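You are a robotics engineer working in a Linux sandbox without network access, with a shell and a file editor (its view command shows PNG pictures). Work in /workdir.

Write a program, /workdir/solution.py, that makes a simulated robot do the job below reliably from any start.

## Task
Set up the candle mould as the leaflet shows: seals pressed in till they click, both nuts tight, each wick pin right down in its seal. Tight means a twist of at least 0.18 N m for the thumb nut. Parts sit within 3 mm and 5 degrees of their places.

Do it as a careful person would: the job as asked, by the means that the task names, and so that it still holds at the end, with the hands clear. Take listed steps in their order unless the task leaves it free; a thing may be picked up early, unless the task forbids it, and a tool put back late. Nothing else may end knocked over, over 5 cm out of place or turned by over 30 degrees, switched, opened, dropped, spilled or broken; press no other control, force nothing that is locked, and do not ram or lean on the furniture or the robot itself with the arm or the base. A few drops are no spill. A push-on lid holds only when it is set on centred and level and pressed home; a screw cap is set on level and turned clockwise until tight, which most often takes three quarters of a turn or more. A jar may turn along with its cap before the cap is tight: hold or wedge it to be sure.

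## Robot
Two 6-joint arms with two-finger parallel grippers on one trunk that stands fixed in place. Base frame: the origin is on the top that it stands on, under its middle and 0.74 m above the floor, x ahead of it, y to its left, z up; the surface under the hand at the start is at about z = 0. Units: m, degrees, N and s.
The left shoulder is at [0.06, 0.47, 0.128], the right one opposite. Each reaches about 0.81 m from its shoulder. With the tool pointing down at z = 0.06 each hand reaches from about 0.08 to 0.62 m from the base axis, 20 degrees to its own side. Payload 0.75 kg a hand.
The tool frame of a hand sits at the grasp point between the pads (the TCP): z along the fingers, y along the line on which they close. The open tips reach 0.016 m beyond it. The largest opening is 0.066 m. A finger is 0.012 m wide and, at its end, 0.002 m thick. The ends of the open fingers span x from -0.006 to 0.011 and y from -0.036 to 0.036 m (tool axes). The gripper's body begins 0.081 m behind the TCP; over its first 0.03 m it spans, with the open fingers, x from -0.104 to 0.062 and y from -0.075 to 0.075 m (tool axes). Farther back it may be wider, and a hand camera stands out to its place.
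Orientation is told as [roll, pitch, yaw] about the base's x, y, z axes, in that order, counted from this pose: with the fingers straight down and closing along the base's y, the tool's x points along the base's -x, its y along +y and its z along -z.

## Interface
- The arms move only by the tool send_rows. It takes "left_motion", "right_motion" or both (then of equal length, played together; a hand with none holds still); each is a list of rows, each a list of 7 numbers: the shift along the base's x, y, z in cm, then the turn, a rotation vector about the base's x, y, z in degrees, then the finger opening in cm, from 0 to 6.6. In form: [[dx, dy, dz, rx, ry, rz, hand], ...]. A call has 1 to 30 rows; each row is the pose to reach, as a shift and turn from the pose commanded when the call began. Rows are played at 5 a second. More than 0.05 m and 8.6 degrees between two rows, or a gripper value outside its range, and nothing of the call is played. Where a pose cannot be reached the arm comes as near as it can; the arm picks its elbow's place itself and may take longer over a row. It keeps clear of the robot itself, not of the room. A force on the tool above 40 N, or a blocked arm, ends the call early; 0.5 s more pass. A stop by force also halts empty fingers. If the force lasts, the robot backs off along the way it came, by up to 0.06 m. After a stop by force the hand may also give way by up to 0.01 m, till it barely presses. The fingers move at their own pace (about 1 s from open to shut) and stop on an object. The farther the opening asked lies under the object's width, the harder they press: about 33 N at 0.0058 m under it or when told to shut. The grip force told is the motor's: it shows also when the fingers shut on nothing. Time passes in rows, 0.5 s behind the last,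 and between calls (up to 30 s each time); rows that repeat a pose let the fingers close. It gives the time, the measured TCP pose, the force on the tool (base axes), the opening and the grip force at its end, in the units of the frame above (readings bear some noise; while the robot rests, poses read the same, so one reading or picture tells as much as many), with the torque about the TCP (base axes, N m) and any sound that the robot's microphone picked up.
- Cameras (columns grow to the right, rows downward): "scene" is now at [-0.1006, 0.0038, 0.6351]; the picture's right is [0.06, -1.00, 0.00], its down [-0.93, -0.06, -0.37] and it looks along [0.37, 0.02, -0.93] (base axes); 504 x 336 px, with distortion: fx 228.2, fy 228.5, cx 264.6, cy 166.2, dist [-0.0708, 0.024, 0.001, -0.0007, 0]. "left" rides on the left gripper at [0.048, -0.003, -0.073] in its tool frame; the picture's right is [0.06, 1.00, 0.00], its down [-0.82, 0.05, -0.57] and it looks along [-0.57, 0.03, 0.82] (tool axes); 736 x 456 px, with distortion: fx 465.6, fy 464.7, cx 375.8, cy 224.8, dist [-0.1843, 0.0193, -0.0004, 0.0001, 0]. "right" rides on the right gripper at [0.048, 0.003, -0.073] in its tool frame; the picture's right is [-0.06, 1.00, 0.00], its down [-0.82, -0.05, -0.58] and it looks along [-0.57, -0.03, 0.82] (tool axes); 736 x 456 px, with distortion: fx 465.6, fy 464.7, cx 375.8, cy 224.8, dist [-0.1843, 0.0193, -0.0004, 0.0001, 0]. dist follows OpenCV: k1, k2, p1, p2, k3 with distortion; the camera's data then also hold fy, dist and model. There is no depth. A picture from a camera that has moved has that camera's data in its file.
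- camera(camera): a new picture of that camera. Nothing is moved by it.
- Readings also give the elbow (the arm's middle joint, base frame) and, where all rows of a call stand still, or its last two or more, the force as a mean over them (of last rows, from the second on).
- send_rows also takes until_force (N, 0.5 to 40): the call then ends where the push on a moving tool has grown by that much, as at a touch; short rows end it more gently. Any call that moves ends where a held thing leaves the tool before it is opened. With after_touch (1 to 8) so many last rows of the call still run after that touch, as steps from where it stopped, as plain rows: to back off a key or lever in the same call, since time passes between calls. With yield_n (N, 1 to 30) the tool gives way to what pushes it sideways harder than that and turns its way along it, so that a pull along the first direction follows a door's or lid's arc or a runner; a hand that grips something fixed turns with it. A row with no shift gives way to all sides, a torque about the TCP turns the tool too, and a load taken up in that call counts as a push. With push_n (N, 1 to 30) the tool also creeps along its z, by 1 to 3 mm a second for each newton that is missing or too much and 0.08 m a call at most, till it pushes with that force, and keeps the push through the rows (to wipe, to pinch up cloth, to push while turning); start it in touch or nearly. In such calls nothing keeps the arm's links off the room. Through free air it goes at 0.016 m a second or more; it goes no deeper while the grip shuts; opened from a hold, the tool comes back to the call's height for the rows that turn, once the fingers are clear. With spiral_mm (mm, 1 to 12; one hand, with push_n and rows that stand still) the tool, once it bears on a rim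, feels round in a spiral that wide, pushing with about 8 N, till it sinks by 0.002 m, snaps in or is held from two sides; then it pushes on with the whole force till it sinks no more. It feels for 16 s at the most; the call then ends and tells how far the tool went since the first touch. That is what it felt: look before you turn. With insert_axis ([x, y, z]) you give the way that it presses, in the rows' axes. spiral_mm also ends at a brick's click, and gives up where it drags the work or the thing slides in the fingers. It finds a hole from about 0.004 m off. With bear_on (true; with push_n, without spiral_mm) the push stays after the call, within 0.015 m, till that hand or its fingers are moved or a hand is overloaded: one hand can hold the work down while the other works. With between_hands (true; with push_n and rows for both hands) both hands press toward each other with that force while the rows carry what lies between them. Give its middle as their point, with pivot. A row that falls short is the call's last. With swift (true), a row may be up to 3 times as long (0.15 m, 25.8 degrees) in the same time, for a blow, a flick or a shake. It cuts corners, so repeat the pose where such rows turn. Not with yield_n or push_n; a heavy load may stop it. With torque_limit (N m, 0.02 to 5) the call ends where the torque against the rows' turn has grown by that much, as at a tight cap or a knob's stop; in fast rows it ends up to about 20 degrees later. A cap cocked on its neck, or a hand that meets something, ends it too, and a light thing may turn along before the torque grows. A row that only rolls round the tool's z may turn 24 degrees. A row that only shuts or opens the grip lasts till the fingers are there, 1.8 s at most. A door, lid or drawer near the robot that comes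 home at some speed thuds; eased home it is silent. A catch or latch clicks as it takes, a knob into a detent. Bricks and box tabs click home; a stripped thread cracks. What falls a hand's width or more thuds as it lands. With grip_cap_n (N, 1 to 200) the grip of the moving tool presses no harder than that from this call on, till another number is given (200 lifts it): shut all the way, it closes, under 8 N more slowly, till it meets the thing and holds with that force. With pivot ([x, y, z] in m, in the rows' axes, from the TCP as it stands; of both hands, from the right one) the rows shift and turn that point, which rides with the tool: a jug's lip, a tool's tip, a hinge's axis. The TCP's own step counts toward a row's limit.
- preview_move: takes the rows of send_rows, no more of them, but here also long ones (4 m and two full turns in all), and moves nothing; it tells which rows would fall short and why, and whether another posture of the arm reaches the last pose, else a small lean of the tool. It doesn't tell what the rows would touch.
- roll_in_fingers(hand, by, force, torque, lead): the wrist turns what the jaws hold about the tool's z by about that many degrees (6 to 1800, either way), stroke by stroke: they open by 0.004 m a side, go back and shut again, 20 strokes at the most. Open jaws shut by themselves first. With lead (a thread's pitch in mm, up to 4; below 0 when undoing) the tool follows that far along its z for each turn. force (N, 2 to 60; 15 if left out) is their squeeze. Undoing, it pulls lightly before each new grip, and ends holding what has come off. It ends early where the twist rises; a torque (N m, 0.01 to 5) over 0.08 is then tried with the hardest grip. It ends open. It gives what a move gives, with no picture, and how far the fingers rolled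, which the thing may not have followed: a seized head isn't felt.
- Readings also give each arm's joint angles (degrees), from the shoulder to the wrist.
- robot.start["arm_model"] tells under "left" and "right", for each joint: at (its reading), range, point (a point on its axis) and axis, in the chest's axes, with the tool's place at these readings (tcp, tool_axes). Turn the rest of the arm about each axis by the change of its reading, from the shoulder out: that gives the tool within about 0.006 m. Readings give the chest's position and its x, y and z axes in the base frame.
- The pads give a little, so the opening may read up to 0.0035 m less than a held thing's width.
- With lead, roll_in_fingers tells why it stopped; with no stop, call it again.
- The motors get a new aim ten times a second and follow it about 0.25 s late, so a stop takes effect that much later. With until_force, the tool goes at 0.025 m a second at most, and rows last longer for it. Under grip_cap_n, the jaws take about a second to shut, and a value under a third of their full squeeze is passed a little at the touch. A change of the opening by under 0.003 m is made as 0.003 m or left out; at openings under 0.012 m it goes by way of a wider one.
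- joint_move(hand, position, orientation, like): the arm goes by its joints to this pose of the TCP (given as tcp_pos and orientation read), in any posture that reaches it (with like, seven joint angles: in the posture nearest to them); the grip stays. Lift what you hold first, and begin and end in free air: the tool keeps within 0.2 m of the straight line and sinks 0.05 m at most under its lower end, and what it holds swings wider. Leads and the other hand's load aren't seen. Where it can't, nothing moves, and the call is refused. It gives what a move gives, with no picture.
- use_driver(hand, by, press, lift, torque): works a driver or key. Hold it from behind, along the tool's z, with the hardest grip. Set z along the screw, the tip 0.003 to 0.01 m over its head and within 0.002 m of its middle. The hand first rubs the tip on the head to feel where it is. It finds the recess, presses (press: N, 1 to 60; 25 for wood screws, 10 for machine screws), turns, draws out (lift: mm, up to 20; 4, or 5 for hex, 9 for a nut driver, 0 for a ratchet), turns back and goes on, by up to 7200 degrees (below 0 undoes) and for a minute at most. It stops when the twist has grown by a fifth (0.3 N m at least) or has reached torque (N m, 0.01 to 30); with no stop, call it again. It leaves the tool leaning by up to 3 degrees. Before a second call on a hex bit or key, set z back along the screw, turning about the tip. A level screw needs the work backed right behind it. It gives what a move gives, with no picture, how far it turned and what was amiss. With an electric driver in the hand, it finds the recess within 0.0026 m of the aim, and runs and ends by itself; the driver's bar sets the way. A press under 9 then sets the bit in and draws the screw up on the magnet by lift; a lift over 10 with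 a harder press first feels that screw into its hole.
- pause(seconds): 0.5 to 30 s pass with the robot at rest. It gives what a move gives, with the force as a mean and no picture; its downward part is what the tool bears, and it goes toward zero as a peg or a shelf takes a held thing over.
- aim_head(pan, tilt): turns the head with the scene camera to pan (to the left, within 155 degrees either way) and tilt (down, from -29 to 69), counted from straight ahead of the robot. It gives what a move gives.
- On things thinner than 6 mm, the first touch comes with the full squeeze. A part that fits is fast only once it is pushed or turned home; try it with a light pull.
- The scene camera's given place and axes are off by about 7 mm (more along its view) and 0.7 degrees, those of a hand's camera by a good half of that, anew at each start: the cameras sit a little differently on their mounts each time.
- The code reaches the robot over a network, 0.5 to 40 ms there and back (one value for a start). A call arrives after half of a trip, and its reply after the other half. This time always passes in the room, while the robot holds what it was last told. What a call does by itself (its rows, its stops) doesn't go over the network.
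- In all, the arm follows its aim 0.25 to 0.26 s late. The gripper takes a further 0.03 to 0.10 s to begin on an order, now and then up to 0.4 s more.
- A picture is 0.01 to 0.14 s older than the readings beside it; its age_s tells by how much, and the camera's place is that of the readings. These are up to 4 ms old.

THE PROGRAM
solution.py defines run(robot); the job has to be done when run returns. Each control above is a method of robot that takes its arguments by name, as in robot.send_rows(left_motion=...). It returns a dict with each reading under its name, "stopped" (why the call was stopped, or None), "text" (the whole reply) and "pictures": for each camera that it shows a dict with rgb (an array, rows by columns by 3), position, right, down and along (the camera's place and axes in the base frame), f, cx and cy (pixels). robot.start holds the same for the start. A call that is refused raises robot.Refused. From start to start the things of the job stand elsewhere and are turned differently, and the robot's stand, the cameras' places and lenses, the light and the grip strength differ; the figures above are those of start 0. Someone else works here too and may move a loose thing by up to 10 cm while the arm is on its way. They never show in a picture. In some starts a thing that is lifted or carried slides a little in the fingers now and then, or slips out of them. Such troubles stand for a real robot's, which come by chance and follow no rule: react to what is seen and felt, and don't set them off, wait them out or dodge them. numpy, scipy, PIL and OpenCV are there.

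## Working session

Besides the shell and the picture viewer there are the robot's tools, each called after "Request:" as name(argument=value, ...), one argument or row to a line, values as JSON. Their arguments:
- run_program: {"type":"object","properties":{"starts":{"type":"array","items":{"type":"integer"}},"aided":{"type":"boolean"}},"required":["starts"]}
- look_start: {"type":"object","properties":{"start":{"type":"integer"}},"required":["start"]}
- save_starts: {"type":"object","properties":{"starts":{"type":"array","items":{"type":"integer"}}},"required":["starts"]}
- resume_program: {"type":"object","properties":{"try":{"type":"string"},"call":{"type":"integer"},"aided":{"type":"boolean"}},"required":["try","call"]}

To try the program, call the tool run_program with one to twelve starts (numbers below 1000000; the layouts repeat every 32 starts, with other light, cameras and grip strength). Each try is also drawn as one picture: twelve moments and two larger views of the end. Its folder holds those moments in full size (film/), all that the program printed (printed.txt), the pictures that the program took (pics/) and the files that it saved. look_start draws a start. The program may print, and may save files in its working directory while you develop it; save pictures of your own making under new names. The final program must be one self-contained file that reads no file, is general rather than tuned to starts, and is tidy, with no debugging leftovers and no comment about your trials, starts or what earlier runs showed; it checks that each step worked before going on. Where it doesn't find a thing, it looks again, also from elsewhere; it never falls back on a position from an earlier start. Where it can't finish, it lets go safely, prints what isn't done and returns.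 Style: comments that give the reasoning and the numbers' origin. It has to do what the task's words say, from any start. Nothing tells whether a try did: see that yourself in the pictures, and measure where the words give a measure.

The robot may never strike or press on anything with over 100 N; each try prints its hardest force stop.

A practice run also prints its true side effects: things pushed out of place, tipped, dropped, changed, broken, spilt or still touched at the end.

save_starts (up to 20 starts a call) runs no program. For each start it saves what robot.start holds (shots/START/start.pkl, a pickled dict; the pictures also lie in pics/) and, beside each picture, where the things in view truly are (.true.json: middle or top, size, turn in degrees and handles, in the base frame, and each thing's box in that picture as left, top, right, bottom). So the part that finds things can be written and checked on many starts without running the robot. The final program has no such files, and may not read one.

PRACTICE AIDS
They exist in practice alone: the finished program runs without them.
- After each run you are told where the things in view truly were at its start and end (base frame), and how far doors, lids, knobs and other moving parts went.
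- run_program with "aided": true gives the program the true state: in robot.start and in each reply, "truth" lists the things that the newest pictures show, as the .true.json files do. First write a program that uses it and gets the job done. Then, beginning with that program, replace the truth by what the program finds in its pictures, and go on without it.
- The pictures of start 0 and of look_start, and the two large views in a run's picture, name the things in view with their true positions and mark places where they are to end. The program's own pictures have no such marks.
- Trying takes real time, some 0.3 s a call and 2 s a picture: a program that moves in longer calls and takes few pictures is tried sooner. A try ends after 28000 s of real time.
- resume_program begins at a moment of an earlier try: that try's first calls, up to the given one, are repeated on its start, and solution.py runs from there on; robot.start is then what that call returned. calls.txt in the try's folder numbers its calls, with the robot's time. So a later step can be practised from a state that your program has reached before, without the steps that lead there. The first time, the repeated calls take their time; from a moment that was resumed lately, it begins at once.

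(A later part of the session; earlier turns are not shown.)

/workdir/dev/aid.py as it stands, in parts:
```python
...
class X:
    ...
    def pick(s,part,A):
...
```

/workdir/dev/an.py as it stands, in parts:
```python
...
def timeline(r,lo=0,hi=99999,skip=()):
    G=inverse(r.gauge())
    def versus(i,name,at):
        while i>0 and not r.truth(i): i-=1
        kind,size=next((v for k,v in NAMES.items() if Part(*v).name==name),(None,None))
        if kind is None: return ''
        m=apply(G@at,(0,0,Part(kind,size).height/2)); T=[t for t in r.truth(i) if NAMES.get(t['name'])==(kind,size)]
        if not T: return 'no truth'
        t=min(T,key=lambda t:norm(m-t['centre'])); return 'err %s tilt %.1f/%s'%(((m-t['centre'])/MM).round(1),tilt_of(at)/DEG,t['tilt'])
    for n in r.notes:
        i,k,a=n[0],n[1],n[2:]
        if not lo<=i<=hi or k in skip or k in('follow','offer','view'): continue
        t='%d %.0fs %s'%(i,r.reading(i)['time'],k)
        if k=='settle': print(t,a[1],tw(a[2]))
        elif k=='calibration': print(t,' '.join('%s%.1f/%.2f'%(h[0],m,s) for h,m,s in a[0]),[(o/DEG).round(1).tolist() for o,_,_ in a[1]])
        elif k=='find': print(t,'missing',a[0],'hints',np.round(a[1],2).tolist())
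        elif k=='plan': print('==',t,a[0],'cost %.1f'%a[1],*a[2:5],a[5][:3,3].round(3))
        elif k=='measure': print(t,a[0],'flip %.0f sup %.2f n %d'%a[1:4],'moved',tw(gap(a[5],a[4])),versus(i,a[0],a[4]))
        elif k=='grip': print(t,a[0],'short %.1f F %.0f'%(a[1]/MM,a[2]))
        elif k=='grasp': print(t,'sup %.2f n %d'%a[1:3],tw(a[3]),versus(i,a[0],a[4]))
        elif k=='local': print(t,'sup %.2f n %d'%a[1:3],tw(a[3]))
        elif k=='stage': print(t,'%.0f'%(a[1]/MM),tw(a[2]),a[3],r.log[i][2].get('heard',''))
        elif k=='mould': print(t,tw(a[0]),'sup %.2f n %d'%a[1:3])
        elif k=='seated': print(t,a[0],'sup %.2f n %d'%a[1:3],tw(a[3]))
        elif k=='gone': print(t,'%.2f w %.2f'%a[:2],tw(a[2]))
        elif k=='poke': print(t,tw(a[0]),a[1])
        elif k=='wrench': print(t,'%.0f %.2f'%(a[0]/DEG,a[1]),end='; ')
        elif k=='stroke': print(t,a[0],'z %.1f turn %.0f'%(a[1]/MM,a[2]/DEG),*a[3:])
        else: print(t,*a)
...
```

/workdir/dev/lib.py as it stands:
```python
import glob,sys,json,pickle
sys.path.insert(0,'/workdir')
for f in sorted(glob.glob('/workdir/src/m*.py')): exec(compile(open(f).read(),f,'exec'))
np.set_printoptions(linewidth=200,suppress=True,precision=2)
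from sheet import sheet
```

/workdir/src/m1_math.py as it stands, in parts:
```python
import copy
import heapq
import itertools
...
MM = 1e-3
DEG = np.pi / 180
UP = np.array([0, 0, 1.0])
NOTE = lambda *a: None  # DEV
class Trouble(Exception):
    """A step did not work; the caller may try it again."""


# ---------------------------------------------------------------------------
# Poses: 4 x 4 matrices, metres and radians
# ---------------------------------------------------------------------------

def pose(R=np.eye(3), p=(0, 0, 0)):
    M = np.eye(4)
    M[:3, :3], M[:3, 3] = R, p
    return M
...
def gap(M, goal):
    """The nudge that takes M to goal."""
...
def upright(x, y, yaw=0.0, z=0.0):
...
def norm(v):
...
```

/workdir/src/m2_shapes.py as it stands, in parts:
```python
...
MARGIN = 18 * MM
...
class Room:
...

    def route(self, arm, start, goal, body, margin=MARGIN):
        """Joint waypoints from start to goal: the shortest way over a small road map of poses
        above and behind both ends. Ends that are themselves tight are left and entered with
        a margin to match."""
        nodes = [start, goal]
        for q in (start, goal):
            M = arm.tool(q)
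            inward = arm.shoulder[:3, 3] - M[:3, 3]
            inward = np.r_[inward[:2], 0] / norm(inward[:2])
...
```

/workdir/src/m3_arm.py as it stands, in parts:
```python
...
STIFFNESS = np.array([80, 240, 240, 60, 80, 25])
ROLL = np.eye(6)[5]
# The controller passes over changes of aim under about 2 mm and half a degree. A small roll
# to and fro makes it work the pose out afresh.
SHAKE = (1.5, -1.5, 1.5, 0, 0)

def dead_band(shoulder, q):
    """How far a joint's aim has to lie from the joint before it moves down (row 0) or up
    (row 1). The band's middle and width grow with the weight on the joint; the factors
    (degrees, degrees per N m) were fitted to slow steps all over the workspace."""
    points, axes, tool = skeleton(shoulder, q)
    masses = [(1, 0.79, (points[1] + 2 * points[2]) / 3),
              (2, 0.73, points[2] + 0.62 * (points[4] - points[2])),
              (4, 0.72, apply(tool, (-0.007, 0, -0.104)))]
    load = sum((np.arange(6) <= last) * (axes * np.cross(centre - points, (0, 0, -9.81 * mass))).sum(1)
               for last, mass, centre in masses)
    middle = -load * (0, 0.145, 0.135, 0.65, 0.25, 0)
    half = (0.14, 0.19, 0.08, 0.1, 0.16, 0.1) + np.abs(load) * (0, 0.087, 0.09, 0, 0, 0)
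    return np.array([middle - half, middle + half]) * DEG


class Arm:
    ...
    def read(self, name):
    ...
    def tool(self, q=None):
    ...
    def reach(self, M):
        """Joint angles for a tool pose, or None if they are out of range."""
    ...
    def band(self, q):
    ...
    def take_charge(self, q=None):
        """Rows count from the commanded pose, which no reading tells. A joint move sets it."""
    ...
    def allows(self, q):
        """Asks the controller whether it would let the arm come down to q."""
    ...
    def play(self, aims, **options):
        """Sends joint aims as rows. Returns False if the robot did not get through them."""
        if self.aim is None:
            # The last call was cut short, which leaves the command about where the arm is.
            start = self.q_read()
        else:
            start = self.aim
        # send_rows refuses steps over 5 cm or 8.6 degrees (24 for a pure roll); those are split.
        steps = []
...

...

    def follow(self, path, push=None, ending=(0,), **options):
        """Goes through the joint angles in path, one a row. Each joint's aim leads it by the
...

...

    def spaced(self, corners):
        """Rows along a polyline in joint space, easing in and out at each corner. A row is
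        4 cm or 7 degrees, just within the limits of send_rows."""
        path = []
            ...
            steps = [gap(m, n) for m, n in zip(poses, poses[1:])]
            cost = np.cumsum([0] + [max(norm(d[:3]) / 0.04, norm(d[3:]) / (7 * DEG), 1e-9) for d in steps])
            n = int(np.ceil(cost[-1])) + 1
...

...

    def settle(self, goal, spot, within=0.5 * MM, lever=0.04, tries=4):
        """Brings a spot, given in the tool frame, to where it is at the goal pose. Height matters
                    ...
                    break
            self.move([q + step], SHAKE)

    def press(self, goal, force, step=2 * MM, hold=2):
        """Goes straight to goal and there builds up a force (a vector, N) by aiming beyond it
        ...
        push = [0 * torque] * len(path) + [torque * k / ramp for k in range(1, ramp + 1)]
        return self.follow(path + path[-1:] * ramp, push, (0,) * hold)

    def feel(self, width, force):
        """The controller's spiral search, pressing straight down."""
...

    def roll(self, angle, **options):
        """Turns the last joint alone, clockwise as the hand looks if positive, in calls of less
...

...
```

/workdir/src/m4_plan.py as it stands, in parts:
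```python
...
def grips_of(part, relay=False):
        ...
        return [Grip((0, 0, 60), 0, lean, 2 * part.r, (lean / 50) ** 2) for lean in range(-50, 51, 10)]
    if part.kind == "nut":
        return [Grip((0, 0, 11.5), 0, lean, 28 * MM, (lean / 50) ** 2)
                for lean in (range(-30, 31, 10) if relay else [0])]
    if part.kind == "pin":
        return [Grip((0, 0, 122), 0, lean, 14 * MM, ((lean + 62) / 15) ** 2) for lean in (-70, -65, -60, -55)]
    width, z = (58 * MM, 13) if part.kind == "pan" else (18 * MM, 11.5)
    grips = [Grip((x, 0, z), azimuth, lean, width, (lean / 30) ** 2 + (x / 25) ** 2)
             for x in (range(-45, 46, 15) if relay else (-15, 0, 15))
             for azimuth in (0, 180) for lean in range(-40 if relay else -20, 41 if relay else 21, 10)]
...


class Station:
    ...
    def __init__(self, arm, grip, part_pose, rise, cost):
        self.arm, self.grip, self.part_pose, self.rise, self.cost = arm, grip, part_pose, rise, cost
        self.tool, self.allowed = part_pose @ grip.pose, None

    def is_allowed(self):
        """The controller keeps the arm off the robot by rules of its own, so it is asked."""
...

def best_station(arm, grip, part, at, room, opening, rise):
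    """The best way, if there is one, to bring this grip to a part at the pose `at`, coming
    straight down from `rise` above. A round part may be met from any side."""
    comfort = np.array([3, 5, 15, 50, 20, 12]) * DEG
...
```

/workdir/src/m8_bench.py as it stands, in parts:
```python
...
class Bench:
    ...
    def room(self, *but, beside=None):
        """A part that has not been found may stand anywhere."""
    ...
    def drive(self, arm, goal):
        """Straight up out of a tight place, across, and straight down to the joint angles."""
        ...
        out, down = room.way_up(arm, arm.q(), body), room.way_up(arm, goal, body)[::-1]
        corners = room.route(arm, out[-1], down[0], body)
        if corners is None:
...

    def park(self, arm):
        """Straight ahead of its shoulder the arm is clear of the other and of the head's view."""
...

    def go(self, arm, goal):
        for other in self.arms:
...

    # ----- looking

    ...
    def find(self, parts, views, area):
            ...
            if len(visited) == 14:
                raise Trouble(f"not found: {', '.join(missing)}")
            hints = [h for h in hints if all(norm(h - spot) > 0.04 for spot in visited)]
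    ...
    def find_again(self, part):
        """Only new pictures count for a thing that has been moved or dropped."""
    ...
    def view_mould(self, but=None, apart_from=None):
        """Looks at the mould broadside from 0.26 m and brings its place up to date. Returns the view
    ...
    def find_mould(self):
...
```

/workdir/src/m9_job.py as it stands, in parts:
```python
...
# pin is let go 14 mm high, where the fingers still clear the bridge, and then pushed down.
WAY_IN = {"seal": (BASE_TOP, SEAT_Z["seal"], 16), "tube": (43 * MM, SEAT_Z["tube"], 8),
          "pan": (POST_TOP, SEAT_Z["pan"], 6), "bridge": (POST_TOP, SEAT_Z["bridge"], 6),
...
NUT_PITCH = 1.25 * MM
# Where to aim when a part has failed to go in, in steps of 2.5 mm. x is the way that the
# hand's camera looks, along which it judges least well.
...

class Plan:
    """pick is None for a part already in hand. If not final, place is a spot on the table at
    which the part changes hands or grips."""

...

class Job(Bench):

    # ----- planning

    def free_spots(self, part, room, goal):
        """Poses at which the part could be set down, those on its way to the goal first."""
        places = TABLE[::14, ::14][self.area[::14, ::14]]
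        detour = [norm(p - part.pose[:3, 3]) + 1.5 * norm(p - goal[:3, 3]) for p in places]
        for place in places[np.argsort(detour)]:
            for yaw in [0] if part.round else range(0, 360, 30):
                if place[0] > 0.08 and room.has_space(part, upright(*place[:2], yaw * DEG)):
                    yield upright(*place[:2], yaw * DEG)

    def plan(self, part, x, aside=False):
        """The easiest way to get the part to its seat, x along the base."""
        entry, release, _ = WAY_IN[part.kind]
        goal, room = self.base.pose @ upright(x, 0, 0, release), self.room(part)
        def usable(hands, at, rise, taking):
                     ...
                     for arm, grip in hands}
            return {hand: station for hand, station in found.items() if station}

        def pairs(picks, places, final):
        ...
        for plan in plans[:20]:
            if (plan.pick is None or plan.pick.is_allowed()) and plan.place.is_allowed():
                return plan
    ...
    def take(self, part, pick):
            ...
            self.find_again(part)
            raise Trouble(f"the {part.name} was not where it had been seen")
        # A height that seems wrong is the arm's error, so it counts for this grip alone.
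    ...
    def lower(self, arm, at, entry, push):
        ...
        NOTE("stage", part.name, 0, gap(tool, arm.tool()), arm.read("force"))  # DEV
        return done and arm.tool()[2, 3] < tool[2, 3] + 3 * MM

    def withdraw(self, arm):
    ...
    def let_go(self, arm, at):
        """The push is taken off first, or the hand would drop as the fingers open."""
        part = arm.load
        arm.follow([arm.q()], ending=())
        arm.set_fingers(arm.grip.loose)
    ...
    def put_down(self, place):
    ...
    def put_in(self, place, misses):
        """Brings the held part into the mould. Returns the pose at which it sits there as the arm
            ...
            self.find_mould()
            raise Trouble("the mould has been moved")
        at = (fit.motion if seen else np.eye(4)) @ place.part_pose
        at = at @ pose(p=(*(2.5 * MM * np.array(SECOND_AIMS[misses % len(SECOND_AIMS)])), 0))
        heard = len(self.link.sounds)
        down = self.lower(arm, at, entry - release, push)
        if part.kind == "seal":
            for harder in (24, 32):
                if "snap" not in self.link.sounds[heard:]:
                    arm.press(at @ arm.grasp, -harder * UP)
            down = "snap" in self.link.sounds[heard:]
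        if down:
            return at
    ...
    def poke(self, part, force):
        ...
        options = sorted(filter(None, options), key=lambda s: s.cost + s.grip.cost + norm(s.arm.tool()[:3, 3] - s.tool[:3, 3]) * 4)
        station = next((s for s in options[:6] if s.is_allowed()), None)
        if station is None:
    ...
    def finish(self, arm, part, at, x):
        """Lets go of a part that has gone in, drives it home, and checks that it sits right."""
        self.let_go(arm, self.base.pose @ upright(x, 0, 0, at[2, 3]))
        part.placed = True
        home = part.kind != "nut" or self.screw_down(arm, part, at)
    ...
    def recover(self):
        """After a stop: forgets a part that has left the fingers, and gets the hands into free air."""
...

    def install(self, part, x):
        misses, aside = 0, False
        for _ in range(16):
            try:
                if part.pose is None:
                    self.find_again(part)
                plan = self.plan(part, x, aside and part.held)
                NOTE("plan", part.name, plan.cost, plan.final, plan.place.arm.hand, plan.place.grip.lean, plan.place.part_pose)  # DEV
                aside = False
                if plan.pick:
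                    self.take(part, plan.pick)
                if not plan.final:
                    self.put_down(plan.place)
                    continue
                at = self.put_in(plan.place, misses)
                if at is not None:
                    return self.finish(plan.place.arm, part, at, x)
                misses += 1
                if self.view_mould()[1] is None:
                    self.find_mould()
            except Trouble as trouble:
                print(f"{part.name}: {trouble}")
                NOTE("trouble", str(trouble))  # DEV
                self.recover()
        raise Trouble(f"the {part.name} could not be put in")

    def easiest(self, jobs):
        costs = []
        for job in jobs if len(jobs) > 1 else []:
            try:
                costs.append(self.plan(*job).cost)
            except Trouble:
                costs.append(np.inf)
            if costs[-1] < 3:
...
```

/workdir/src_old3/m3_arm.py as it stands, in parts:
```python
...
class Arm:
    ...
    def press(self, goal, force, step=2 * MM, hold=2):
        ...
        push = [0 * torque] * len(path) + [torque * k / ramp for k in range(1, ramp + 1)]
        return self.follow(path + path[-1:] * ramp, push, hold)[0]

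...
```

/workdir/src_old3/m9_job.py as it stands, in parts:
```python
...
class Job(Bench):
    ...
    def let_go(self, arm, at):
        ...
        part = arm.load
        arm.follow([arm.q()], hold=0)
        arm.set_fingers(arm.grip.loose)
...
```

```bash
cd /workdir && cat > dev/ed.py <<'E'
def sub(f,a,b,n=1):
    f='/workdir/src/'+f if '/' not in f else f
    s=open(f).read(); assert s.count(a)>=1,(f,a); open(f,'w').write(s.replace(a,b) if n==0 else s.replace(a,b,n))
def between(f,a,b,new):
    """replaces from the start of a up to (not including) b"""
    f='/workdir/src/'+f if '/' not in f else f
    s=open(f).read(); i=s.index(a); j=len(s) if b is None else s.index(b,i+1); open(f,'w').write(s[:i]+new+s[j:])
E
cd dev && python3 - <<'E'
from ed import *
f='m3_arm.py'
between(f,"# The controller passes over","\n\ndef dead_band",'''# The controller passes over changes of aim under about 2 mm and half a degree, so a fine step
# is made in rows of (share of the step, roll in degrees): the roll makes it take note of each.
FINE_STEP = ((0.25, 1.5), (0.5, -1.5), (0.75, 1.5), (1, -1.5), (1, 0), (1, 0))
''')
between(f,"    def follow(self","    def spaced(",'''    def aims_for(self, path, push=None):
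        """Each joint's aim leads it along the path by the edge of its dead band. push holds a
        joint torque for each row, which is made by aiming beyond."""
        here = self.q()
        lag = np.clip(self.lag(), *self.band(here))
        heading, aims = np.zeros(6), []
        for k, q in enumerate(path):
            moving = np.abs(q - here) > 0.03 * DEG
            heading = np.where(moving, np.sign(q - here), heading)
            here = np.where(moving, q, here)
            spring = 0 if push is None else push[k] / STIFFNESS
            side = np.where(np.abs(spring) > 0.05 * DEG, np.sign(spring), heading)
            low, high = self.band(q)
            aims.append(q - self.offset + spring + np.where(side > 0, high, np.where(side < 0, low, lag)))
        return aims

    def follow(self, path, push=None, hold=1):
        """Goes through the joint angles in path, one a row."""
        aims = self.aims_for(path, push)
        return self.play(aims + aims[-1:] * hold)

    def move(self, path):
        """follow in free air."""
        if not self.follow(path):
            raise Trouble(f"the {self.hand} arm was stopped")
        if self.aim is None:
            self.take_charge(path[-1])

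''')
sub(f,"    def spaced(self, corners):","    def spaced(self, corners, pace=1.0):")
sub(f,"""A row is
        4 cm or 7 degrees, just within""","""At full pace
        a row is 4 cm or 7 degrees, just within""")
sub(f,"norm(d[3:]) / (7 * DEG), 1e-9) for d in steps])","norm(d[3:]) / (7 * DEG), 1e-9) for d in steps]) / pace")
sub(f,"within=0.5 * MM, lever=0.04, tries=4)","within=0.5 * MM, lever=0.04, tries=3)")
sub(f,"            self.move([q + step], SHAKE)\n","""            if self.aim is None:
                self.take_charge()
            change = self.aims_for([q + step])[0] - self.aim
            if not self.play([self.aim + share * change + roll * DEG * ROLL for share, roll in FINE_STEP]):
                raise Trouble(f"the {self.hand} arm was stopped")
""")
sub(f,"push, (0,) * hold)","push, hold)")
between(f,"    def feel(","    def roll(","")

f='m8_bench.py'
between(f,"        corners = room.route(","    def park(",'''        # At half the pace the arm strays half as far.
        for pace in (1, 0.5):
            corners = room.route(arm, out[-1], down[0], body, MARGIN * pace)
            if corners:
                return arm.move(out[1:] + arm.spaced(corners, pace) + down[1:])
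        raise Trouble(f"the {arm.hand} arm has no clear way")

''')
between(f,"    def go(self, arm, goal):","    # ----- looking",'''    def make_way_for(self, arm):
        for other in self.arms:
            if other is not arm:
                self.park(other)

    def go(self, arm, goal):
        self.make_way_for(arm)
        self.drive(arm, goal)

''')
sub('m2_shapes.py',"def route(self, arm, start, goal, body, margin=MARGIN)","def route(self, arm, start, goal, body, margin)")
between('m4_plan.py',"        self.tool, self.allowed =","\n\ndef best_station","        self.tool, self.allowed = part_pose @ grip.pose, None\n")

f='m9_job.py'
between(f,"# Where to aim when","\n\nclass Plan",'''# Where to aim, in mm, when a part has failed to go in. x is the way that the hand's camera
# looks, along which it judges least well.
SECOND_AIMS = [(0, 0), (0, 0), (1.5, 0), (-1.5, 0), (0, 1.5), (0, -1.5), (3, 0), (-3, 0)]
''')
sub(f,'''class Job(Bench):

    # ----- planning
''','''class Job(Bench):

    def __init__(self, robot):
        super().__init__(robot)
        # An extra cost for each (part, arm, lean) that has led to trouble.
        self.shunned = collections.Counter()

    # ----- planning

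    def allowed(self, station):
        """The controller keeps the arm off the robot by rules of its own, so it is asked."""
        if station.allowed is None:
            self.make_way_for(station.arm)
            station.allowed = station.arm.allows(station.arm.reach(station.tool))
        return station.allowed
''')
sub('m1_math.py',"import copy\n","import collections\nimport copy\n")
sub(f,"            return {hand: station for hand, station in found.items() if station}\n","""            for (arm, grip), station in found.items():
                if station:
                    station.cost += self.shunned[part, arm, grip.lean]
            return {hand: station for hand, station in found.items() if station}
""")
sub(f,"if (plan.pick is None or plan.pick.is_allowed()) and plan.place.is_allowed():","if (plan.pick is None or self.allowed(plan.pick)) and self.allowed(plan.place):")
sub(f,"if s.is_allowed()), None)","if self.allowed(s)), None)")
sub(f,"arm.follow([arm.q()], ending=())","arm.follow([arm.q()], hold=0)")
sub(f,"        at = at @ pose(p=(*(2.5 * MM * np.array(SECOND_AIMS[misses % len(SECOND_AIMS)])), 0))\n","        at = at @ pose(p=MM * np.r_[SECOND_AIMS[misses % len(SECOND_AIMS)], 0])\n")
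sub(f,"""            for harder in (24, 32):
                if "snap" not in self.link.sounds[heard:]:
                    arm.press(at @ arm.grasp, -harder * UP)
            down = "snap" in self.link.sounds[heard:]
""","""            for harder in (16, 24) if down else ():
                if "snap" not in self.link.sounds[heard:]:
                    arm.press(at @ arm.grasp, -harder * UP)
                    NOTE("stage", part.name, -harder * MM, gap(at @ arm.grasp, arm.tool()), arm.read("force"))  # DEV
            down = "snap" in self.link.sounds[heard:]
""")
sub(f,'SEAT_Z["seal"], 16)','SEAT_Z["seal"], 6)')
sub(f,"        return done and arm.tool()[2, 3] < tool[2, 3] + 3 * MM\n","        return done and arm.tool()[2, 3] < tool[2, 3] + (2 if part.kind == \"nut\" else 3.5) * MM\n")
sub(f,"""        self.let_go(arm, self.base.pose @ upright(x, 0, 0, at[2, 3]))
""","""        if part.kind == "nut":
            arm.roll(max(155 * DEG - arm.aim[5], 0), torque_limit=0.15)
            NOTE("first", gap(at @ arm.grasp, arm.tool())[:3], arm.read("torque"))  # DEV
            arm.follow([arm.q()]); z = arm.tool(); arm.press(z, 6 * UP)  # DEV
            NOTE("pull", gap(z, arm.tool())[:3], arm.read("force"))  # DEV
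            arm.press(z, -2 * UP)  # DEV
        self.let_go(arm, self.base.pose @ upright(x, 0, 0, at[2, 3]))
""")
between(f,"    def install(self","    def easiest(",'''    def install(self, part, x):
        misses, aside = 0, False
        for _ in range(10):
            plan = None
            try:
                if part.pose is None:
                    self.find_again(part)
                plan = self.plan(part, x, aside and part.held)
                NOTE("plan", part.name, plan.cost, plan.final, plan.place.arm.hand, plan.place.grip.lean, plan.place.part_pose)  # DEV
                aside = False
                if plan.pick:
                    self.take(part, plan.pick)
                if not plan.final:
                    self.put_down(plan.place)
                    continue
                at = self.put_in(plan.place, misses)
                if at is not None:
                    return self.finish(plan.place.arm, part, at, x)
                misses += 1
                aside = misses % 4 == 0 and part.kind != "pin"
                if misses % 2 == 0 and self.view_mould()[1] is None:
                    self.find_mould()
            except Lost:
                raise
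            except Trouble as trouble:
                print(f"{part.name}: {trouble}")
                NOTE("trouble", str(trouble))  # DEV
                if plan and not isinstance(trouble, Moved):
                    self.shunned[part, plan.place.arm, plan.place.grip.lean] += 3
                self.recover()
        raise Trouble(f"the {part.name} could not be put in")

''')
sub(f,'raise Trouble(f"the {part.name} was not where it had been seen")','raise Moved(f"the {part.name} was not where it had been seen")')
sub(f,'raise Trouble("the mould has been moved")','raise Moved("the mould has been moved")')
sub('m1_math.py','''may try it again."""
''','''may try it again."""


class Moved(Trouble):
    """A thing has been moved, and found again."""


class Lost(Trouble):
    """A thing is nowhere to be seen."""
''')
sub('m8_bench.py','raise Trouble(f"not found:','raise Lost(f"not found:')
E
cd .. && python3 build.py dev && sed -i "s/elif k=='poke'/elif k in('first','pull'): print(t,a[0]\/MM,a[1])\n        elif k=='poke'/" dev/an.py
```

```text
2116 lines
```

Request:
run_program(
  starts=[12,1,4,7],
  aided=true,
)

```text
start 12: the program ran to its end; ended at 1238 s after 704 calls; force stops 0; side effects: mould pin is still touched; picture: runs/027_start12/film.png
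truly, at the start (base frame, m): small mould tube middle [0.152, 0.257, 0.038], turned 94.0 degrees; medium mould tube middle [0.219, 0.308, 0.038], turned -25.0 degrees; large mould tube middle [0.539, 0.387, 0.038], turned 29.0 degrees; pouring pan middle [0.424, -0.014, 0.011], turned -81.0 degrees; wick bridge middle [0.386, -0.294, 0.008], turned -97.0 degrees; wick pin middle [0.436, 0.285, 0.072], turned -90.0 degrees; wick pin middle [0.436, 0.24, 0.072], turned -90.0 degrees; wick pin middle [0.436, 0.195, 0.072], turned -90.0 degrees; small seal middle [0.175, 0.171, 0.014], turned 71.0 degrees; medium seal middle [0.443, 0.378, 0.014], turned 157.0 degrees; large seal middle [0.356, 0.164, 0.014], turned -80.0 degrees; thumb nut middle [0.331, -0.224, 0.008], turned -95.0 degrees; thumb nut middle [0.537, -0.264, 0.008], turned -35.0 degrees; mould base middle [0.305, -0.03, 0.076], turned -90.0 degrees; mould leaflet middle [0.597, 0.044, 0.133], turned -86.0 degrees
truly, at the end (base frame, m): small mould tube middle [0.305, 0.026, 0.068], turned 76.0 degrees; medium mould tube middle [0.305, -0.023, 0.068], turned -115.0 degrees; large mould tube middle [0.304, -0.08, 0.068], turned -56.0 degrees; pouring pan middle [0.304, -0.031, 0.112], turned -90.0 degrees; wick bridge middle [0.305, -0.03, 0.131], turned -90.0 degrees; wick pin middle [0.436, 0.285, 0.072], turned -90.0 degrees; wick pin middle [0.356, 0.473, 0.293], turned 89.0 degrees; wick pin middle [0.436, 0.195, 0.072], turned -90.0 degrees; small seal middle [0.305, 0.026, 0.028], turned -4.0 degrees; medium seal middle [0.305, -0.023, 0.028], turned 73.0 degrees; large seal middle [0.304, -0.08, 0.028], turned -141.0 degrees; thumb nut middle [0.304, -0.128, 0.146], turned 116.0 degrees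; thumb nut middle [0.305, 0.068, 0.147], turned -148.0 degrees; grooved post middle [0.255, -0.561, 0.055], turned 90.0 degrees; amber pane middle [0.385, -0.56, 0.044], turned 0.0 degrees; grooved post middle [0.255, -0.607, 0.055], turned 90.0 degrees
large tube: the fingers did not close on the large tube
large tube: the large tube was not where it had been seen
  [473] heard pop
  [514] heard pop
  [537] heard pop
  [551] heard pop
  [561] heard pop
Stopped: the pin could not be put in. Not done: pin, pin, pin.
real 2035 cpu 122 calls 705

start 1: the program ran to its end; ended at 828 s after 360 calls; force stops 0; side effects: none; picture: runs/027_start1/film.png
truly, at the start (base frame, m): small mould tube middle [0.199, -0.081, 0.038], turned -69.0 degrees; medium mould tube middle [0.421, 0.368, 0.038], turned 117.0 degrees; large mould tube middle [0.246, 0.378, 0.038], turned 168.0 degrees; pouring pan middle [0.094, -0.236, 0.011], turned 21.0 degrees; wick bridge middle [0.3, -0.361, 0.008], turned -104.0 degrees; wick pin middle [0.436, 0.285, 0.072], turned -90.0 degrees; wick pin middle [0.436, 0.24, 0.072], turned -90.0 degrees; wick pin middle [0.436, 0.195, 0.072], turned -90.0 degrees; small seal middle [0.151, 0.151, 0.014], turned 31.0 degrees; medium seal middle [0.256, 0.213, 0.014], turned -136.0 degrees; large seal middle [0.465, 0.077, 0.014], turned 20.0 degrees; thumb nut middle [0.415, -0.085, 0.008], turned 163.0 degrees; thumb nut middle [0.498, -0.328, 0.008], turned 39.0 degrees; mould base middle [0.305, -0.03, 0.076], turned -90.0 degrees; mould leaflet middle [0.619, -0.033, 0.133], turned -91.0 degrees; grooved post middle [0.255, -0.561, 0.055], turned 90.0 degrees
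truly, at the end (base frame, m): small mould tube middle [0.305, 0.026, 0.069], turned -82.0 degrees; medium mould tube middle [0.305, -0.023, 0.069], turned 52.0 degrees; large mould tube middle [0.305, -0.08, 0.069], turned 30.0 degrees; pouring pan middle [0.305, -0.029, 0.112], turned -90.0 degrees; wick bridge middle [0.305, -0.03, 0.131], turned -90.0 degrees; wick pin middle [0.436, 0.285, 0.072], turned -90.0 degrees; wick pin middle [0.436, 0.24, 0.072], turned -90.0 degrees; wick pin middle [0.436, 0.195, 0.072], turned -90.0 degrees; small seal middle [0.305, 0.026, 0.029], turned -142.0 degrees; medium seal middle [0.305, -0.023, 0.029], turned -141.0 degrees; large seal middle [0.305, -0.08, 0.029], turned -9.0 degrees; thumb nut middle [0.508, -0.001, 0.008], turned 119.0 degrees; thumb nut middle [0.498, -0.328, 0.008], turned 39.0 degrees; grooved post middle [0.255, -0.561, 0.055], turned 90.0 degrees; grooved post middle [0.255, -0.607, 0.055], turned 90.0 degrees; amber pane middle [0.385, -0.56, 0.044], turned 0.0 degrees
small seal: the fingers did not close on the small seal
small seal: the small seal was not where it had been seen
  [331] heard thud
nut: the nut does not sit right
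nut: no grip gets the nut to its seat
nut: no grip gets the nut to its seat
nut: no grip gets the nut to its seat
nut: no grip gets the nut to its seat
nut: no grip gets the nut to its seat
nut: no grip gets the nut to its seat
nut: no grip gets the nut to its seat
nut: no grip gets the nut to its seat
nut: no grip gets the nut to its seat
Stopped: the nut could not be put in. Not done: nut, nut, pin, pin, pin.
real 1289 cpu 237 calls 361

start 4: the program ran to its end; ended at 672 s after 286 calls; force stops 2, the hardest at 40 N; side effects: none; picture: runs/027_start4/film.png
truly, at the start (base frame, m): small mould tube middle [0.504, 0.279, 0.038], turned -111.0 degrees; medium mould tube middle [0.265, 0.148, 0.038], turned 65.0 degrees; large mould tube middle [0.317, 0.404, 0.038], turned -49.0 degrees; pouring pan middle [0.262, -0.337, 0.011], turned -86.0 degrees; wick bridge middle [0.345, -0.31, 0.008], turned -90.0 degrees; wick pin middle [0.436, 0.284, 0.072], turned -90.0 degrees; wick pin middle [0.436, 0.24, 0.072], turned -90.0 degrees; wick pin middle [0.436, 0.194, 0.072], turned -90.0 degrees; small seal middle [0.251, 0.233, 0.014], turned 141.0 degrees; medium seal middle [0.064, 0.255, 0.014], turned 152.0 degrees; large seal middle [0.189, 0.057, 0.014], turned -119.0 degrees; thumb nut middle [0.283, -0.186, 0.008], turned 28.0 degrees; thumb nut middle [0.394, -0.404, 0.008], turned 20.0 degrees; mould base middle [0.305, -0.03, 0.076], turned -90.0 degrees; mould leaflet middle [0.525, -0.053, 0.133], turned -88.0 degrees
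truly, at the end (base frame, m): small mould tube middle [0.297, 0.024, 0.069], turned -162.0 degrees; medium mould tube middle [0.299, -0.025, 0.069], turned 38.0 degrees; large mould tube middle [0.303, -0.082, 0.069], turned -69.0 degrees; pouring pan middle [0.296, -0.03, 0.148], turned -89.0 degrees; wick bridge middle [0.345, -0.31, 0.008], turned -90.0 degrees; wick pin middle [0.436, 0.284, 0.072], turned -90.0 degrees; wick pin middle [0.436, 0.24, 0.072], turned -90.0 degrees; wick pin middle [0.436, 0.194, 0.072], turned -90.0 degrees; small seal middle [0.297, 0.024, 0.029], turned -134.0 degrees; medium seal middle [0.3, -0.025, 0.029], turned 0.0 degrees; large seal middle [0.302, -0.082, 0.029], turned -96.0 degrees; thumb nut middle [0.283, -0.186, 0.008], turned 28.0 degrees; thumb nut middle [0.394, -0.404, 0.008], turned 20.0 degrees; grooved post middle [0.255, -0.561, 0.055], turned 90.0 degrees; grooved post middle [0.255, -0.607, 0.055], turned 90.0 degrees; amber pane middle [0.385, -0.56, 0.044], turned 0.0 degrees
  [232] stopped in row 5 (right hand): the force on the tool passed its limit at 40 N (the readings are from after the stop); the commanded pose is now the me
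pan: the right arm was stopped
  [235] stopped in row 4 (right hand): the force on the tool passed its limit at 40 N (the readings are from after the stop); the commanded pose is now the me
pan: the right arm was stopped
  [238] stopped in row 5 (right hand): the held thing left the tool; the commanded pose is now the measured one
pan: the right arm was stopped
Stopped: not found: pan. Not done: pan, bridge, nut, nut, pin, pin, pin.
real 1014 cpu 180 calls 287

start 7: the program ran to its end; ended at 859 s after 427 calls; force stops 0; side effects: none; picture: runs/027_start7/film.png
truly, at the start (base frame, m): small mould tube middle [0.506, 0.466, 0.038], turned 69.0 degrees; medium mould tube middle [0.429, 0.025, 0.038], turned 149.0 degrees; large mould tube middle [0.507, 0.36, 0.038], turned -22.0 degrees; pouring pan middle [0.234, -0.18, 0.011], turned 105.0 degrees; wick bridge middle [0.336, -0.195, 0.008], turned -94.0 degrees; wick pin middle [0.436, 0.384, 0.072], turned -90.0 degrees; wick pin middle [0.436, 0.34, 0.072], turned -90.0 degrees; wick pin middle [0.436, 0.294, 0.072], turned -90.0 degrees; small seal middle [0.341, 0.337, 0.014], turned 38.0 degrees; medium seal middle [0.282, 0.416, 0.014], turned -59.0 degrees; large seal middle [0.169, 0.082, 0.014], turned 7.0 degrees; thumb nut middle [0.442, -0.035, 0.008], turned -1.0 degrees; thumb nut middle [0.4, -0.102, 0.008], turned -12.0 degrees; grooved post middle [0.255, -0.461, 0.055], turned 90.0 degrees; grooved post middle [0.255, -0.507, 0.055], turned 90.0 degrees; grooved post middle [0.255, -0.553, 0.055], turned 90.0 degrees
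truly, at the end (base frame, m): small mould tube middle [0.304, 0.125, 0.069], turned -3.0 degrees; medium mould tube middle [0.304, 0.077, 0.069], turned 106.0 degrees; large mould tube middle [0.303, 0.019, 0.068], turned -106.0 degrees; pouring pan middle [0.304, 0.07, 0.113], turned -90.0 degrees; wick bridge middle [0.304, 0.069, 0.132], turned -91.0 degrees; wick pin middle [0.436, 0.384, 0.072], turned -90.0 degrees; wick pin middle [0.436, 0.34, 0.072], turned -90.0 degrees; wick pin middle [0.436, 0.294, 0.072], turned -90.0 degrees; small seal middle [0.305, 0.125, 0.029], turned 57.0 degrees; medium seal middle [0.304, 0.076, 0.029], turned -107.0 degrees; large seal middle [0.304, 0.019, 0.028], turned 21.0 degrees; thumb nut middle [0.442, -0.035, 0.008], turned -1.0 degrees; thumb nut middle [0.303, -0.029, 0.146], turned -141.0 degrees; grooved post middle [0.255, -0.461, 0.055], turned 90.0 degrees; grooved post middle [0.255, -0.507, 0.055], turned 90.0 degrees; grooved post middle [0.255, -0.553, 0.055], turned 90.0 degrees
bridge: the bridge was not where it had been seen
  [321] heard pop
nut: the nut does not sit right
  [379] stopped in row 6 (right hand): the held thing left the tool; the commanded pose is now the measured one
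nut: the right arm was stopped
Stopped: not found: nut. Not done: nut, nut, pin, pin, pin.
real 1435 cpu 159 calls 428
```

```bash
cd /workdir/dev && python3 an.py 027_start12 0 470 find,settle,mould | cut -c1-150
```

```text
43 100s calibration l0.3/0.92 l0.5/0.90 l0.4/0.90 l0.5/0.82 l0.2/0.89 r0.8/0.86 r0.8/0.86 r1.1/0.88 r0.6/0.91 r0.6/0.86 [[-0.6, 0.1, 0.3, 0.7, 0.3, 1.
== 59 156s plan small seal cost 0.8 True left -20 [0.3  0.02 0.01]
61 161s measure small seal flip 0 sup 0.82 n 80 moved (0.4 0.5 -0.1|-0.0 -0.0 0.0) err [-0.2 -0.1 -0.6] tilt 0.0/0
64 166s grip small seal short -0.2 F 33
68 175s grasp sup 0.87 n 68 (-1.5 -0.5 -0.4|0.2 0.1 -0.2) err [ 0.1 -0.4 -0.5] tilt 0.3/0
68 175s grasp sup 0.86 n 66 (-1.5 -0.5 -0.4|0.0 0.3 -0.0) err [ 0.1 -0.4 -0.6] tilt 0.5/0
68 175s local sup 0.87 n 74 (0.2 -0.3 -0.2|0.0 -0.0 0.0)
73 184s stage 0 (-0.1 -0.1 0.6|0.1 -0.3 -0.2) [2.4, -7.3, 16.4] 
74 186s stage -16 (-0.3 -0.0 -0.6|0.0 -0.2 -0.2) [1.9, -6.9, 24.9] snap
81 202s seated small seal sup 0.92 n 41 (0.2 -0.1 0.0|0.0 0.0 0.0)
== 86 207s plan medium seal cost 0.1 True left 0 [ 0.3  -0.03  0.01]
88 212s measure medium seal flip 0 sup 0.79 n 92 moved (0.0 0.1 -0.4|0.0 -0.0 -0.0) err [-1.  -0.3 -0.9] tilt 0.0/0
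92 218s grip medium seal short 5.8 F 33
96 228s grasp sup 0.68 n 80 (0.4 0.1 -1.1|0.1 -0.2 -0.0) err [0.1 0.4 0.5] tilt 0.2/0
96 228s grasp sup 0.71 n 75 (1.7 -0.0 -1.8|-0.1 -3.4 0.0) err [-0.3  0.9  1.2] tilt 3.4/0
96 228s local sup 0.86 n 90 (0.4 -0.4 0.2|-0.0 0.0 -0.1)
101 236s stage 0 (0.1 -0.1 1.8|-0.1 -0.0 0.0) [4.6, -9.3, 17.6] 
102 239s stage -16 (-0.2 0.5 0.8|-0.1 -0.0 -0.1) [-3.9, 6.3, 22.5] snap
109 252s seated medium seal sup 0.96 n 45 (0.3 -0.1 -0.2|0.0 -0.0 0.0)
== 112 258s plan large seal cost 0.3 True left 20 [ 0.3  -0.08  0.01]
114 261s measure large seal flip 0 sup 0.77 n 113 moved (-0.2 -0.3 -0.5|-0.0 -0.0 -0.0) err [ 0.1  0.2 -1. ] tilt 0.0/0
118 269s grip large seal short 2.2 F 31
121 276s grasp sup 0.70 n 102 (-0.5 -2.7 -0.9|-1.5 -1.2 0.5) err [ 0.4 -0.8 -0.5] tilt 1.7/3
121 276s grasp sup 0.66 n 100 (0.3 -2.6 -1.0|-1.1 -4.4 0.5) err [ 0.4 -0.7 -0.7] tilt 4.4/3
121 276s local sup 0.85 n 41 (0.7 0.1 0.1|0.0 -0.0 -0.0)
126 286s stage 0 (-0.4 -0.4 0.6|-0.0 0.0 0.1) [2.5, -4.2, 12.5] 
127 288s stage -16 (-0.0 -0.9 -0.6|-0.1 0.1 0.1) [1.8, -5.1, 21.0] snap
133 301s seated large seal sup 0.95 n 50 (0.3 -0.0 -0.3|-0.0 -0.0 -0.0)
== 138 306s plan small tube cost 0.0 True left -10 [0.3  0.02 0.03]
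140 310s measure small tube flip 0 sup 0.86 n 76 moved (-0.1 0.4 -1.3|-0.0 0.0 -0.0) err [-0.2 -0.1 -1.9] tilt 0.0/0
143 314s grip small tube short 1.2 F 32
146 320s grasp sup 0.78 n 73 (0.0 0.8 -0.6|0.1 0.1 -0.0) err [-0.3 -0.7 -1. ] tilt 0.2/0
146 320s grasp sup 0.77 n 74 (-0.0 0.8 -0.5|0.1 0.1 -0.0) err [-0.3 -0.7 -1. ] tilt 0.2/0
146 320s local sup 0.93 n 124 (0.2 -0.9 0.3|-0.0 -0.0 0.1)
149 325s stage 4 (-0.2 -0.1 -1.1|0.1 -0.0 0.1) [12.5, -22.3, 0.5] 
150 327s stage 0 (-0.1 0.6 -0.8|0.1 0.1 0.1) [-1.6, -0.2, 14.9] 
155 334s seated small tube sup 0.99 n 36 (-0.0 -0.0 -1.2|0.0 0.0 0.0)
== 159 334s plan medium tube cost 0.2 True left 10 [ 0.3  -0.03  0.03]
161 339s measure medium tube flip 0 sup 0.96 n 92 moved (0.6 0.5 -1.4|0.0 0.0 -0.0) err [ 0.7 -0.6 -1.9] tilt 0.0/0
164 344s grip medium tube short 1.2 F 32
168 353s grasp sup 0.75 n 88 (0.3 0.8 -0.1|-0.0 0.5 -0.0) err [-0.  -0.1 -1.3] tilt 0.7/0
168 353s grasp sup 0.75 n 86 (0.6 0.8 -0.4|-0.0 0.3 -0.0) err [ 0.   0.1 -1.1] tilt 0.5/0
168 353s local sup 0.90 n 43 (0.2 0.1 -0.3|0.0 -0.0 0.1)
171 359s stage 4 (0.1 -0.5 -0.5|0.2 0.3 0.3) [1.3, -0.4, 4.2] 
172 361s stage 0 (-0.2 -0.5 -0.9|-0.1 -0.0 0.0) [1.1, -3.8, 13.8] 
177 368s seated medium tube sup 0.97 n 44 (0.1 -0.0 -0.9|0.1 0.1 0.0)
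== 179 368s plan large tube cost 0.2 True left 20 [ 0.3  -0.08  0.03]
181 374s measure large tube flip 0 sup 0.94 n 108 moved (0.6 -0.1 -1.3|-0.0 0.0 -0.0) err [-0.5 -0.4 -1.8] tilt 0.0/0
185 381s grip large tube short 48.0 F 26
187 385s trouble the fingers did not close on the large tube
== 189 385s plan large tube cost 0.5 True left 30 [ 0.3  -0.08  0.03]
191 389s measure large tube flip 0 sup 0.14 n 108 moved (-6.4 -10.2 2.9|0.0 -0.0 -0.0) err [-83.8 -35.6   2.4] tilt 0.0/0
195 396s trouble the large tube was not where it had been seen
== 197 396s plan large tube cost 0.5 True left 30 [ 0.3  -0.08  0.03]
199 403s measure large tube flip 0 sup 0.75 n 108 moved (0.6 0.2 -1.6|-0.0 0.0 -0.0) err [ 0.4 -0.8 -2.1] tilt 0.0/0
205 413s grip large tube short 1.6 F 33
209 423s grasp sup 0.74 n 95 (0.2 0.3 -0.5|0.1 0.7 -0.1) err [ 0.6  0.1 -0.8] tilt 1.0/0
209 423s grasp sup 0.75 n 93 (0.3 0.2 -0.6|0.1 0.8 -0.1) err [ 0.5  0.3 -0.8] tilt 1.1/0
209 423s local sup 0.66 n 9 (0.3 -0.1 0.1|-0.0 -0.0 0.0)
210 423s gone 0.52 w 0.06 (-0.5 -0.5 -0.0|-0.0 -0.0 0.1)
213 428s stage 4 (0.1 0.2 -0.7|0.4 0.0 -0.2) [1.0, -0.9, 5.0] 
214 430s stage 0 (0.0 0.1 -1.0|0.1 0.0 -0.1) [3.3, -4.7, 14.1] 
220 443s seated large tube sup 0.99 n 51 (-0.0 0.1 -0.2|0.0 0.0 -0.0)
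== 222 443s plan pan cost 1.5 True right 10 [ 0.3  -0.03  0.1 ]
224 448s measure pan flip 0 sup 0.83 n 180 moved (-0.3 -0.3 0.1|-0.0 0.0 0.1) err [ 0.5 -0.5  0.1] tilt 0.0/0
224 448s measure pan flip 3 sup 0.54 n 204 moved (-2.4 13.8 0.1|0.0 0.0 -179.9) err [-1.7 13.5  0.1] tilt 0.0/0
230 458s grip pan short 0.0 F 33
233 465s grasp sup 0.91 n 165 (-0.1 0.0 -0.0|-0.0 -0.1 -0.0) err [-0.2 -0.7  0.1] tilt 0.8/1
233 465s grasp sup 0.91 n 165 (-0.1 0.0 -0.0|-0.0 -0.1 -0.1) err [-0.2 -0.7  0.1] tilt 0.8/1
233 465s local sup 0.00 n 0 (0.0 0.0 0.0|-0.0 0.0 0.0)
234 465s gone 0.51 w 0.08 (-0.4 -0.7 -0.0|0.0 0.0 0.1)
239 473s stage 43 (-0.1 -1.0 -1.7|-0.3 0.0 -0.1) [6.8, 11.8, 0.7] 
240 475s stage 21 (-0.0 -0.7 -4.3|-0.7 0.4 0.1) [1.3, 2.6, 2.3] 
241 478s stage 0 (-0.0 -0.5 -0.1|-0.1 0.0 0.0) [5.5, 7.8, 16.7] 
246 485s seated pan sup 0.90 n 86 (-3.0 0.1 0.1|-0.1 -0.0 0.1)
== 248 485s plan bridge cost 0.9 True right 0 [ 0.3  -0.03  0.12]
250 490s measure bridge flip 0 sup 0.97 n 92 moved (-0.6 -0.2 -0.7|-0.0 0.0 -0.1) err [-0.5 -0.3 -0.7] tilt 0.0/0
250 490s measure bridge flip 3 sup 0.74 n 92 moved (-0.6 -0.4 -0.6|-0.0 0.0 179.9) err [-0.6 -0.4 -0.6] tilt 0.0/0
253 495s grip bridge short 0.8 F 33
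256 501s grasp sup 0.96 n 76 (0.1 0.3 -0.1|0.1 -0.1 -0.2) err [ 0.9  0.2 -0. ] tilt 0.3/0
256 501s grasp sup 0.96 n 76 (0.1 0.3 -0.0|0.2 -0.1 -0.2) err [ 0.9  0.2 -0. ] tilt 0.3/0
256 501s local sup 0.98 n 22 (-2.5 -0.5 0.4|-0.0 0.0 0.1)
257 501s gone 0.43 w 0.04 (2.5 -0.3 0.0|-0.0 -0.0 -2.3)
262 509s stage 21 (-1.8 0.5 0.2|-0.1 0.1 0.3) [8.1, 17.2, 3.9] 
263 512s stage 0 (-2.1 0.5 -0.4|-0.1 0.2 0.2) [-0.4, 0.1, 14.7] 
268 519s seated bridge sup 0.50 n 78 (0.7 0.2 -0.3|-0.0 0.0 0.0)
== 274 519s plan nut cost 1.4 True right 0 [ 0.3  -0.13  0.15]
276 529s measure nut flip 0 sup 0.78 n 75 moved (-1.0 0.4 0.4|0.0 0.0 0.0) err [-1.1  0.6  0.4] tilt 0.0/0
279 534s grip nut short 1.2 F 33
282 541s grasp sup 0.68 n 52 (0.6 0.7 -0.1|-0.4 0.3 0.0) err [-0.6 -0.8  0.9] tilt 0.8/0
282 541s grasp sup 0.70 n 53 (0.8 0.8 -0.5|-0.3 1.5 0.0) err [-0.8 -1.   1.3] tilt 1.8/0
282 541s local sup 0.65 n 83 (0.2 3.2 0.6|0.0 -0.0 0.1)
284 545s stage 0 (0.6 0.7 2.6|0.3 -0.1 0.1) [3.5, 4.1, 16.6] 
== 286 546s plan nut cost 0.9 True right 0 [ 0.3  -0.13  0.15]
288 548s grasp sup 0.58 n 53 (-0.2 0.0 0.2|0.1 0.7 -0.0) err [-0.8 -0.4  0.3] tilt 0.8/5
288 548s grasp sup 0.74 n 51 (0.3 0.1 -0.8|0.3 5.7 -0.0) err [-1.4 -0.8  1.3] tilt 5.8/5
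288 548s local sup 0.46 n 95 (3.0 1.1 0.1|-0.0 0.0 0.8)
293 557s stage 0 (2.0 0.6 3.3|0.3 -0.3 0.1) [1.6, 1.5, 13.9] 
== 299 570s plan nut cost 0.9 True right 0 [ 0.3  -0.13  0.15]
301 573s grasp sup 0.51 n 51 (-1.0 0.0 1.4|0.1 0.6 -0.0) err [ 0.1 -0.1 -0.5] tilt 0.9/7
301 573s grasp sup 0.79 n 51 (0.1 -0.0 -0.4|-0.5 7.5 0.1) err [-1.  -1.1  1.3] tilt 7.8/7
301 573s local sup 0.32 n 82 (3.0 -0.3 0.4|0.0 0.0 0.7)
302 573s gone 0.48 w 0.03 (8.6 -0.4 0.0|-0.0 -0.0 -0.3)
307 582s stage 0 (0.1 1.0 3.8|0.2 -0.3 0.3) [-0.9, -1.9, 11.0] 
== 309 583s plan nut cost 0.9 True right 0 [ 0.3  -0.13  0.15]
311 585s grasp sup 0.75 n 51 (-0.4 -0.0 0.4|0.2 1.0 -0.1) err [-1.  -1.3  0.1] tilt 1.4/2
311 585s grasp sup 0.81 n 51 (0.0 -0.0 -0.3|0.4 2.7 -0.1) err [-1.5 -1.7  0.7] tilt 3.1/2
311 585s local sup 0.48 n 74 (-0.1 -0.2 0.1|-0.0 -0.0 -0.3)
315 592s stage 0 (0.3 -0.4 -1.4|-0.1 -0.0 0.1) [2.7, 2.0, 6.4] 
316 596s first [-0.18 -1.44 -6.13] [-0.23, 0.2, 0.06]
318 598s pull [ 0.02 -0.09  0.32] [0.1, -0.8, -14.2]
328 614s stroke True z 147.0 turn 308 [0.17, -0.06, 0.04] 0.0264
337 631s stroke True z 146.0 turn 308 [0.05, -0.09, 0.01] 0.0268
344 645s stroke True z 144.9 turn 308 [-0.21, 0.08, 0.04] 0.0268
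352 661s stroke True z 143.8 turn 308 [0.05, -0.19, 0.01] 0.0264
359 674s stroke True z 142.8 turn 308 [-0.27, 0.05, 0.05] 0.0264
365 686s stroke True z 141.7 turn 307 [-0.17, -0.11, 0.06] 0.0264
372 699s stroke True z 140.6 turn 307 [0.35, -0.27, 0.06] 0.0264
379 712s stroke False z 140.2 turn 116 [-0.31, 0.07, -0.05] 0.0268
380 713s wrench -38 0.08; 381 714s wrench -36 0.07; 382 715s wrench -34 0.10; 383 716s wrench -32 0.14; 384 717s wrench -30 0.12; 385 718s wrench -28 
== 393 725s plan nut cost 8.6 False right 0 [0.2  0.01 0.  ]
395 735s measure nut flip 0 sup 0.85 n 75 moved (-0.4 -1.2 0.6|-0.0 0.0 0.0) err [-1.1 -0.2  0.6] tilt 0.0/0
401 744s grip nut short 1.2 F 33
405 758s grasp sup 0.78 n 65 (0.3 2.0 -0.2|-0.3 0.7 0.1) err [1.7 1.  1.3] tilt 1.0/2
405 758s grasp sup 0.78 n 59 (0.2 2.1 -0.2|-0.1 1.8 0.1) err [1.8 1.  1.4] tilt 0.6/2
410 768s stage 0 (0.2 2.0 1.4|0.3 1.5 0.6) [0.8, 2.8, 6.2] 
== 417 781s plan nut cost 1.8 True left 0 [0.3  0.06 0.15]
420 788s measure nut flip 0 sup 0.78 n 75 moved (-4.0 2.6 0.7|-0.0 0.0 -0.0) err [0.5 0.5 0.7] tilt 0.0/0
426 798s grip nut short 1.2 F 33
429 805s grasp sup 0.71 n 54 (-0.6 -0.3 -0.4|-0.2 0.5 -0.0) err [-0.6  1.   0.4] tilt 0.6/0
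429 805s grasp sup 0.72 n 53 (-0.3 -0.3 -0.9|-0.3 1.7 -0.0) err [-0.8  1.3  0.8] tilt 1.8/0
429 805s local sup 0.62 n 71 (-0.7 -0.0 0.7|-0.0 -0.0 1.0)
434 814s stage 0 (-0.3 1.4 -1.1|0.5 0.2 -0.3) [-3.4, 6.0, 5.1] 
435 817s first [-2.65  3.57 -2.01] [-0.11, -0.22, 0.06]
437 820s pull [ 0.  -0.   0.2] [5.7, -8.2, -8.8]
448 839s stroke True z 147.6 turn 308 [0.27, -0.16, 0.05] 0.0268
457 856s stroke True z 146.5 turn 308 [0.05, -0.06, 0.06] 0.0264
464 869s stroke True z 145.5 turn 308 [0.25, 0.18, 0.06] 0.0264
```

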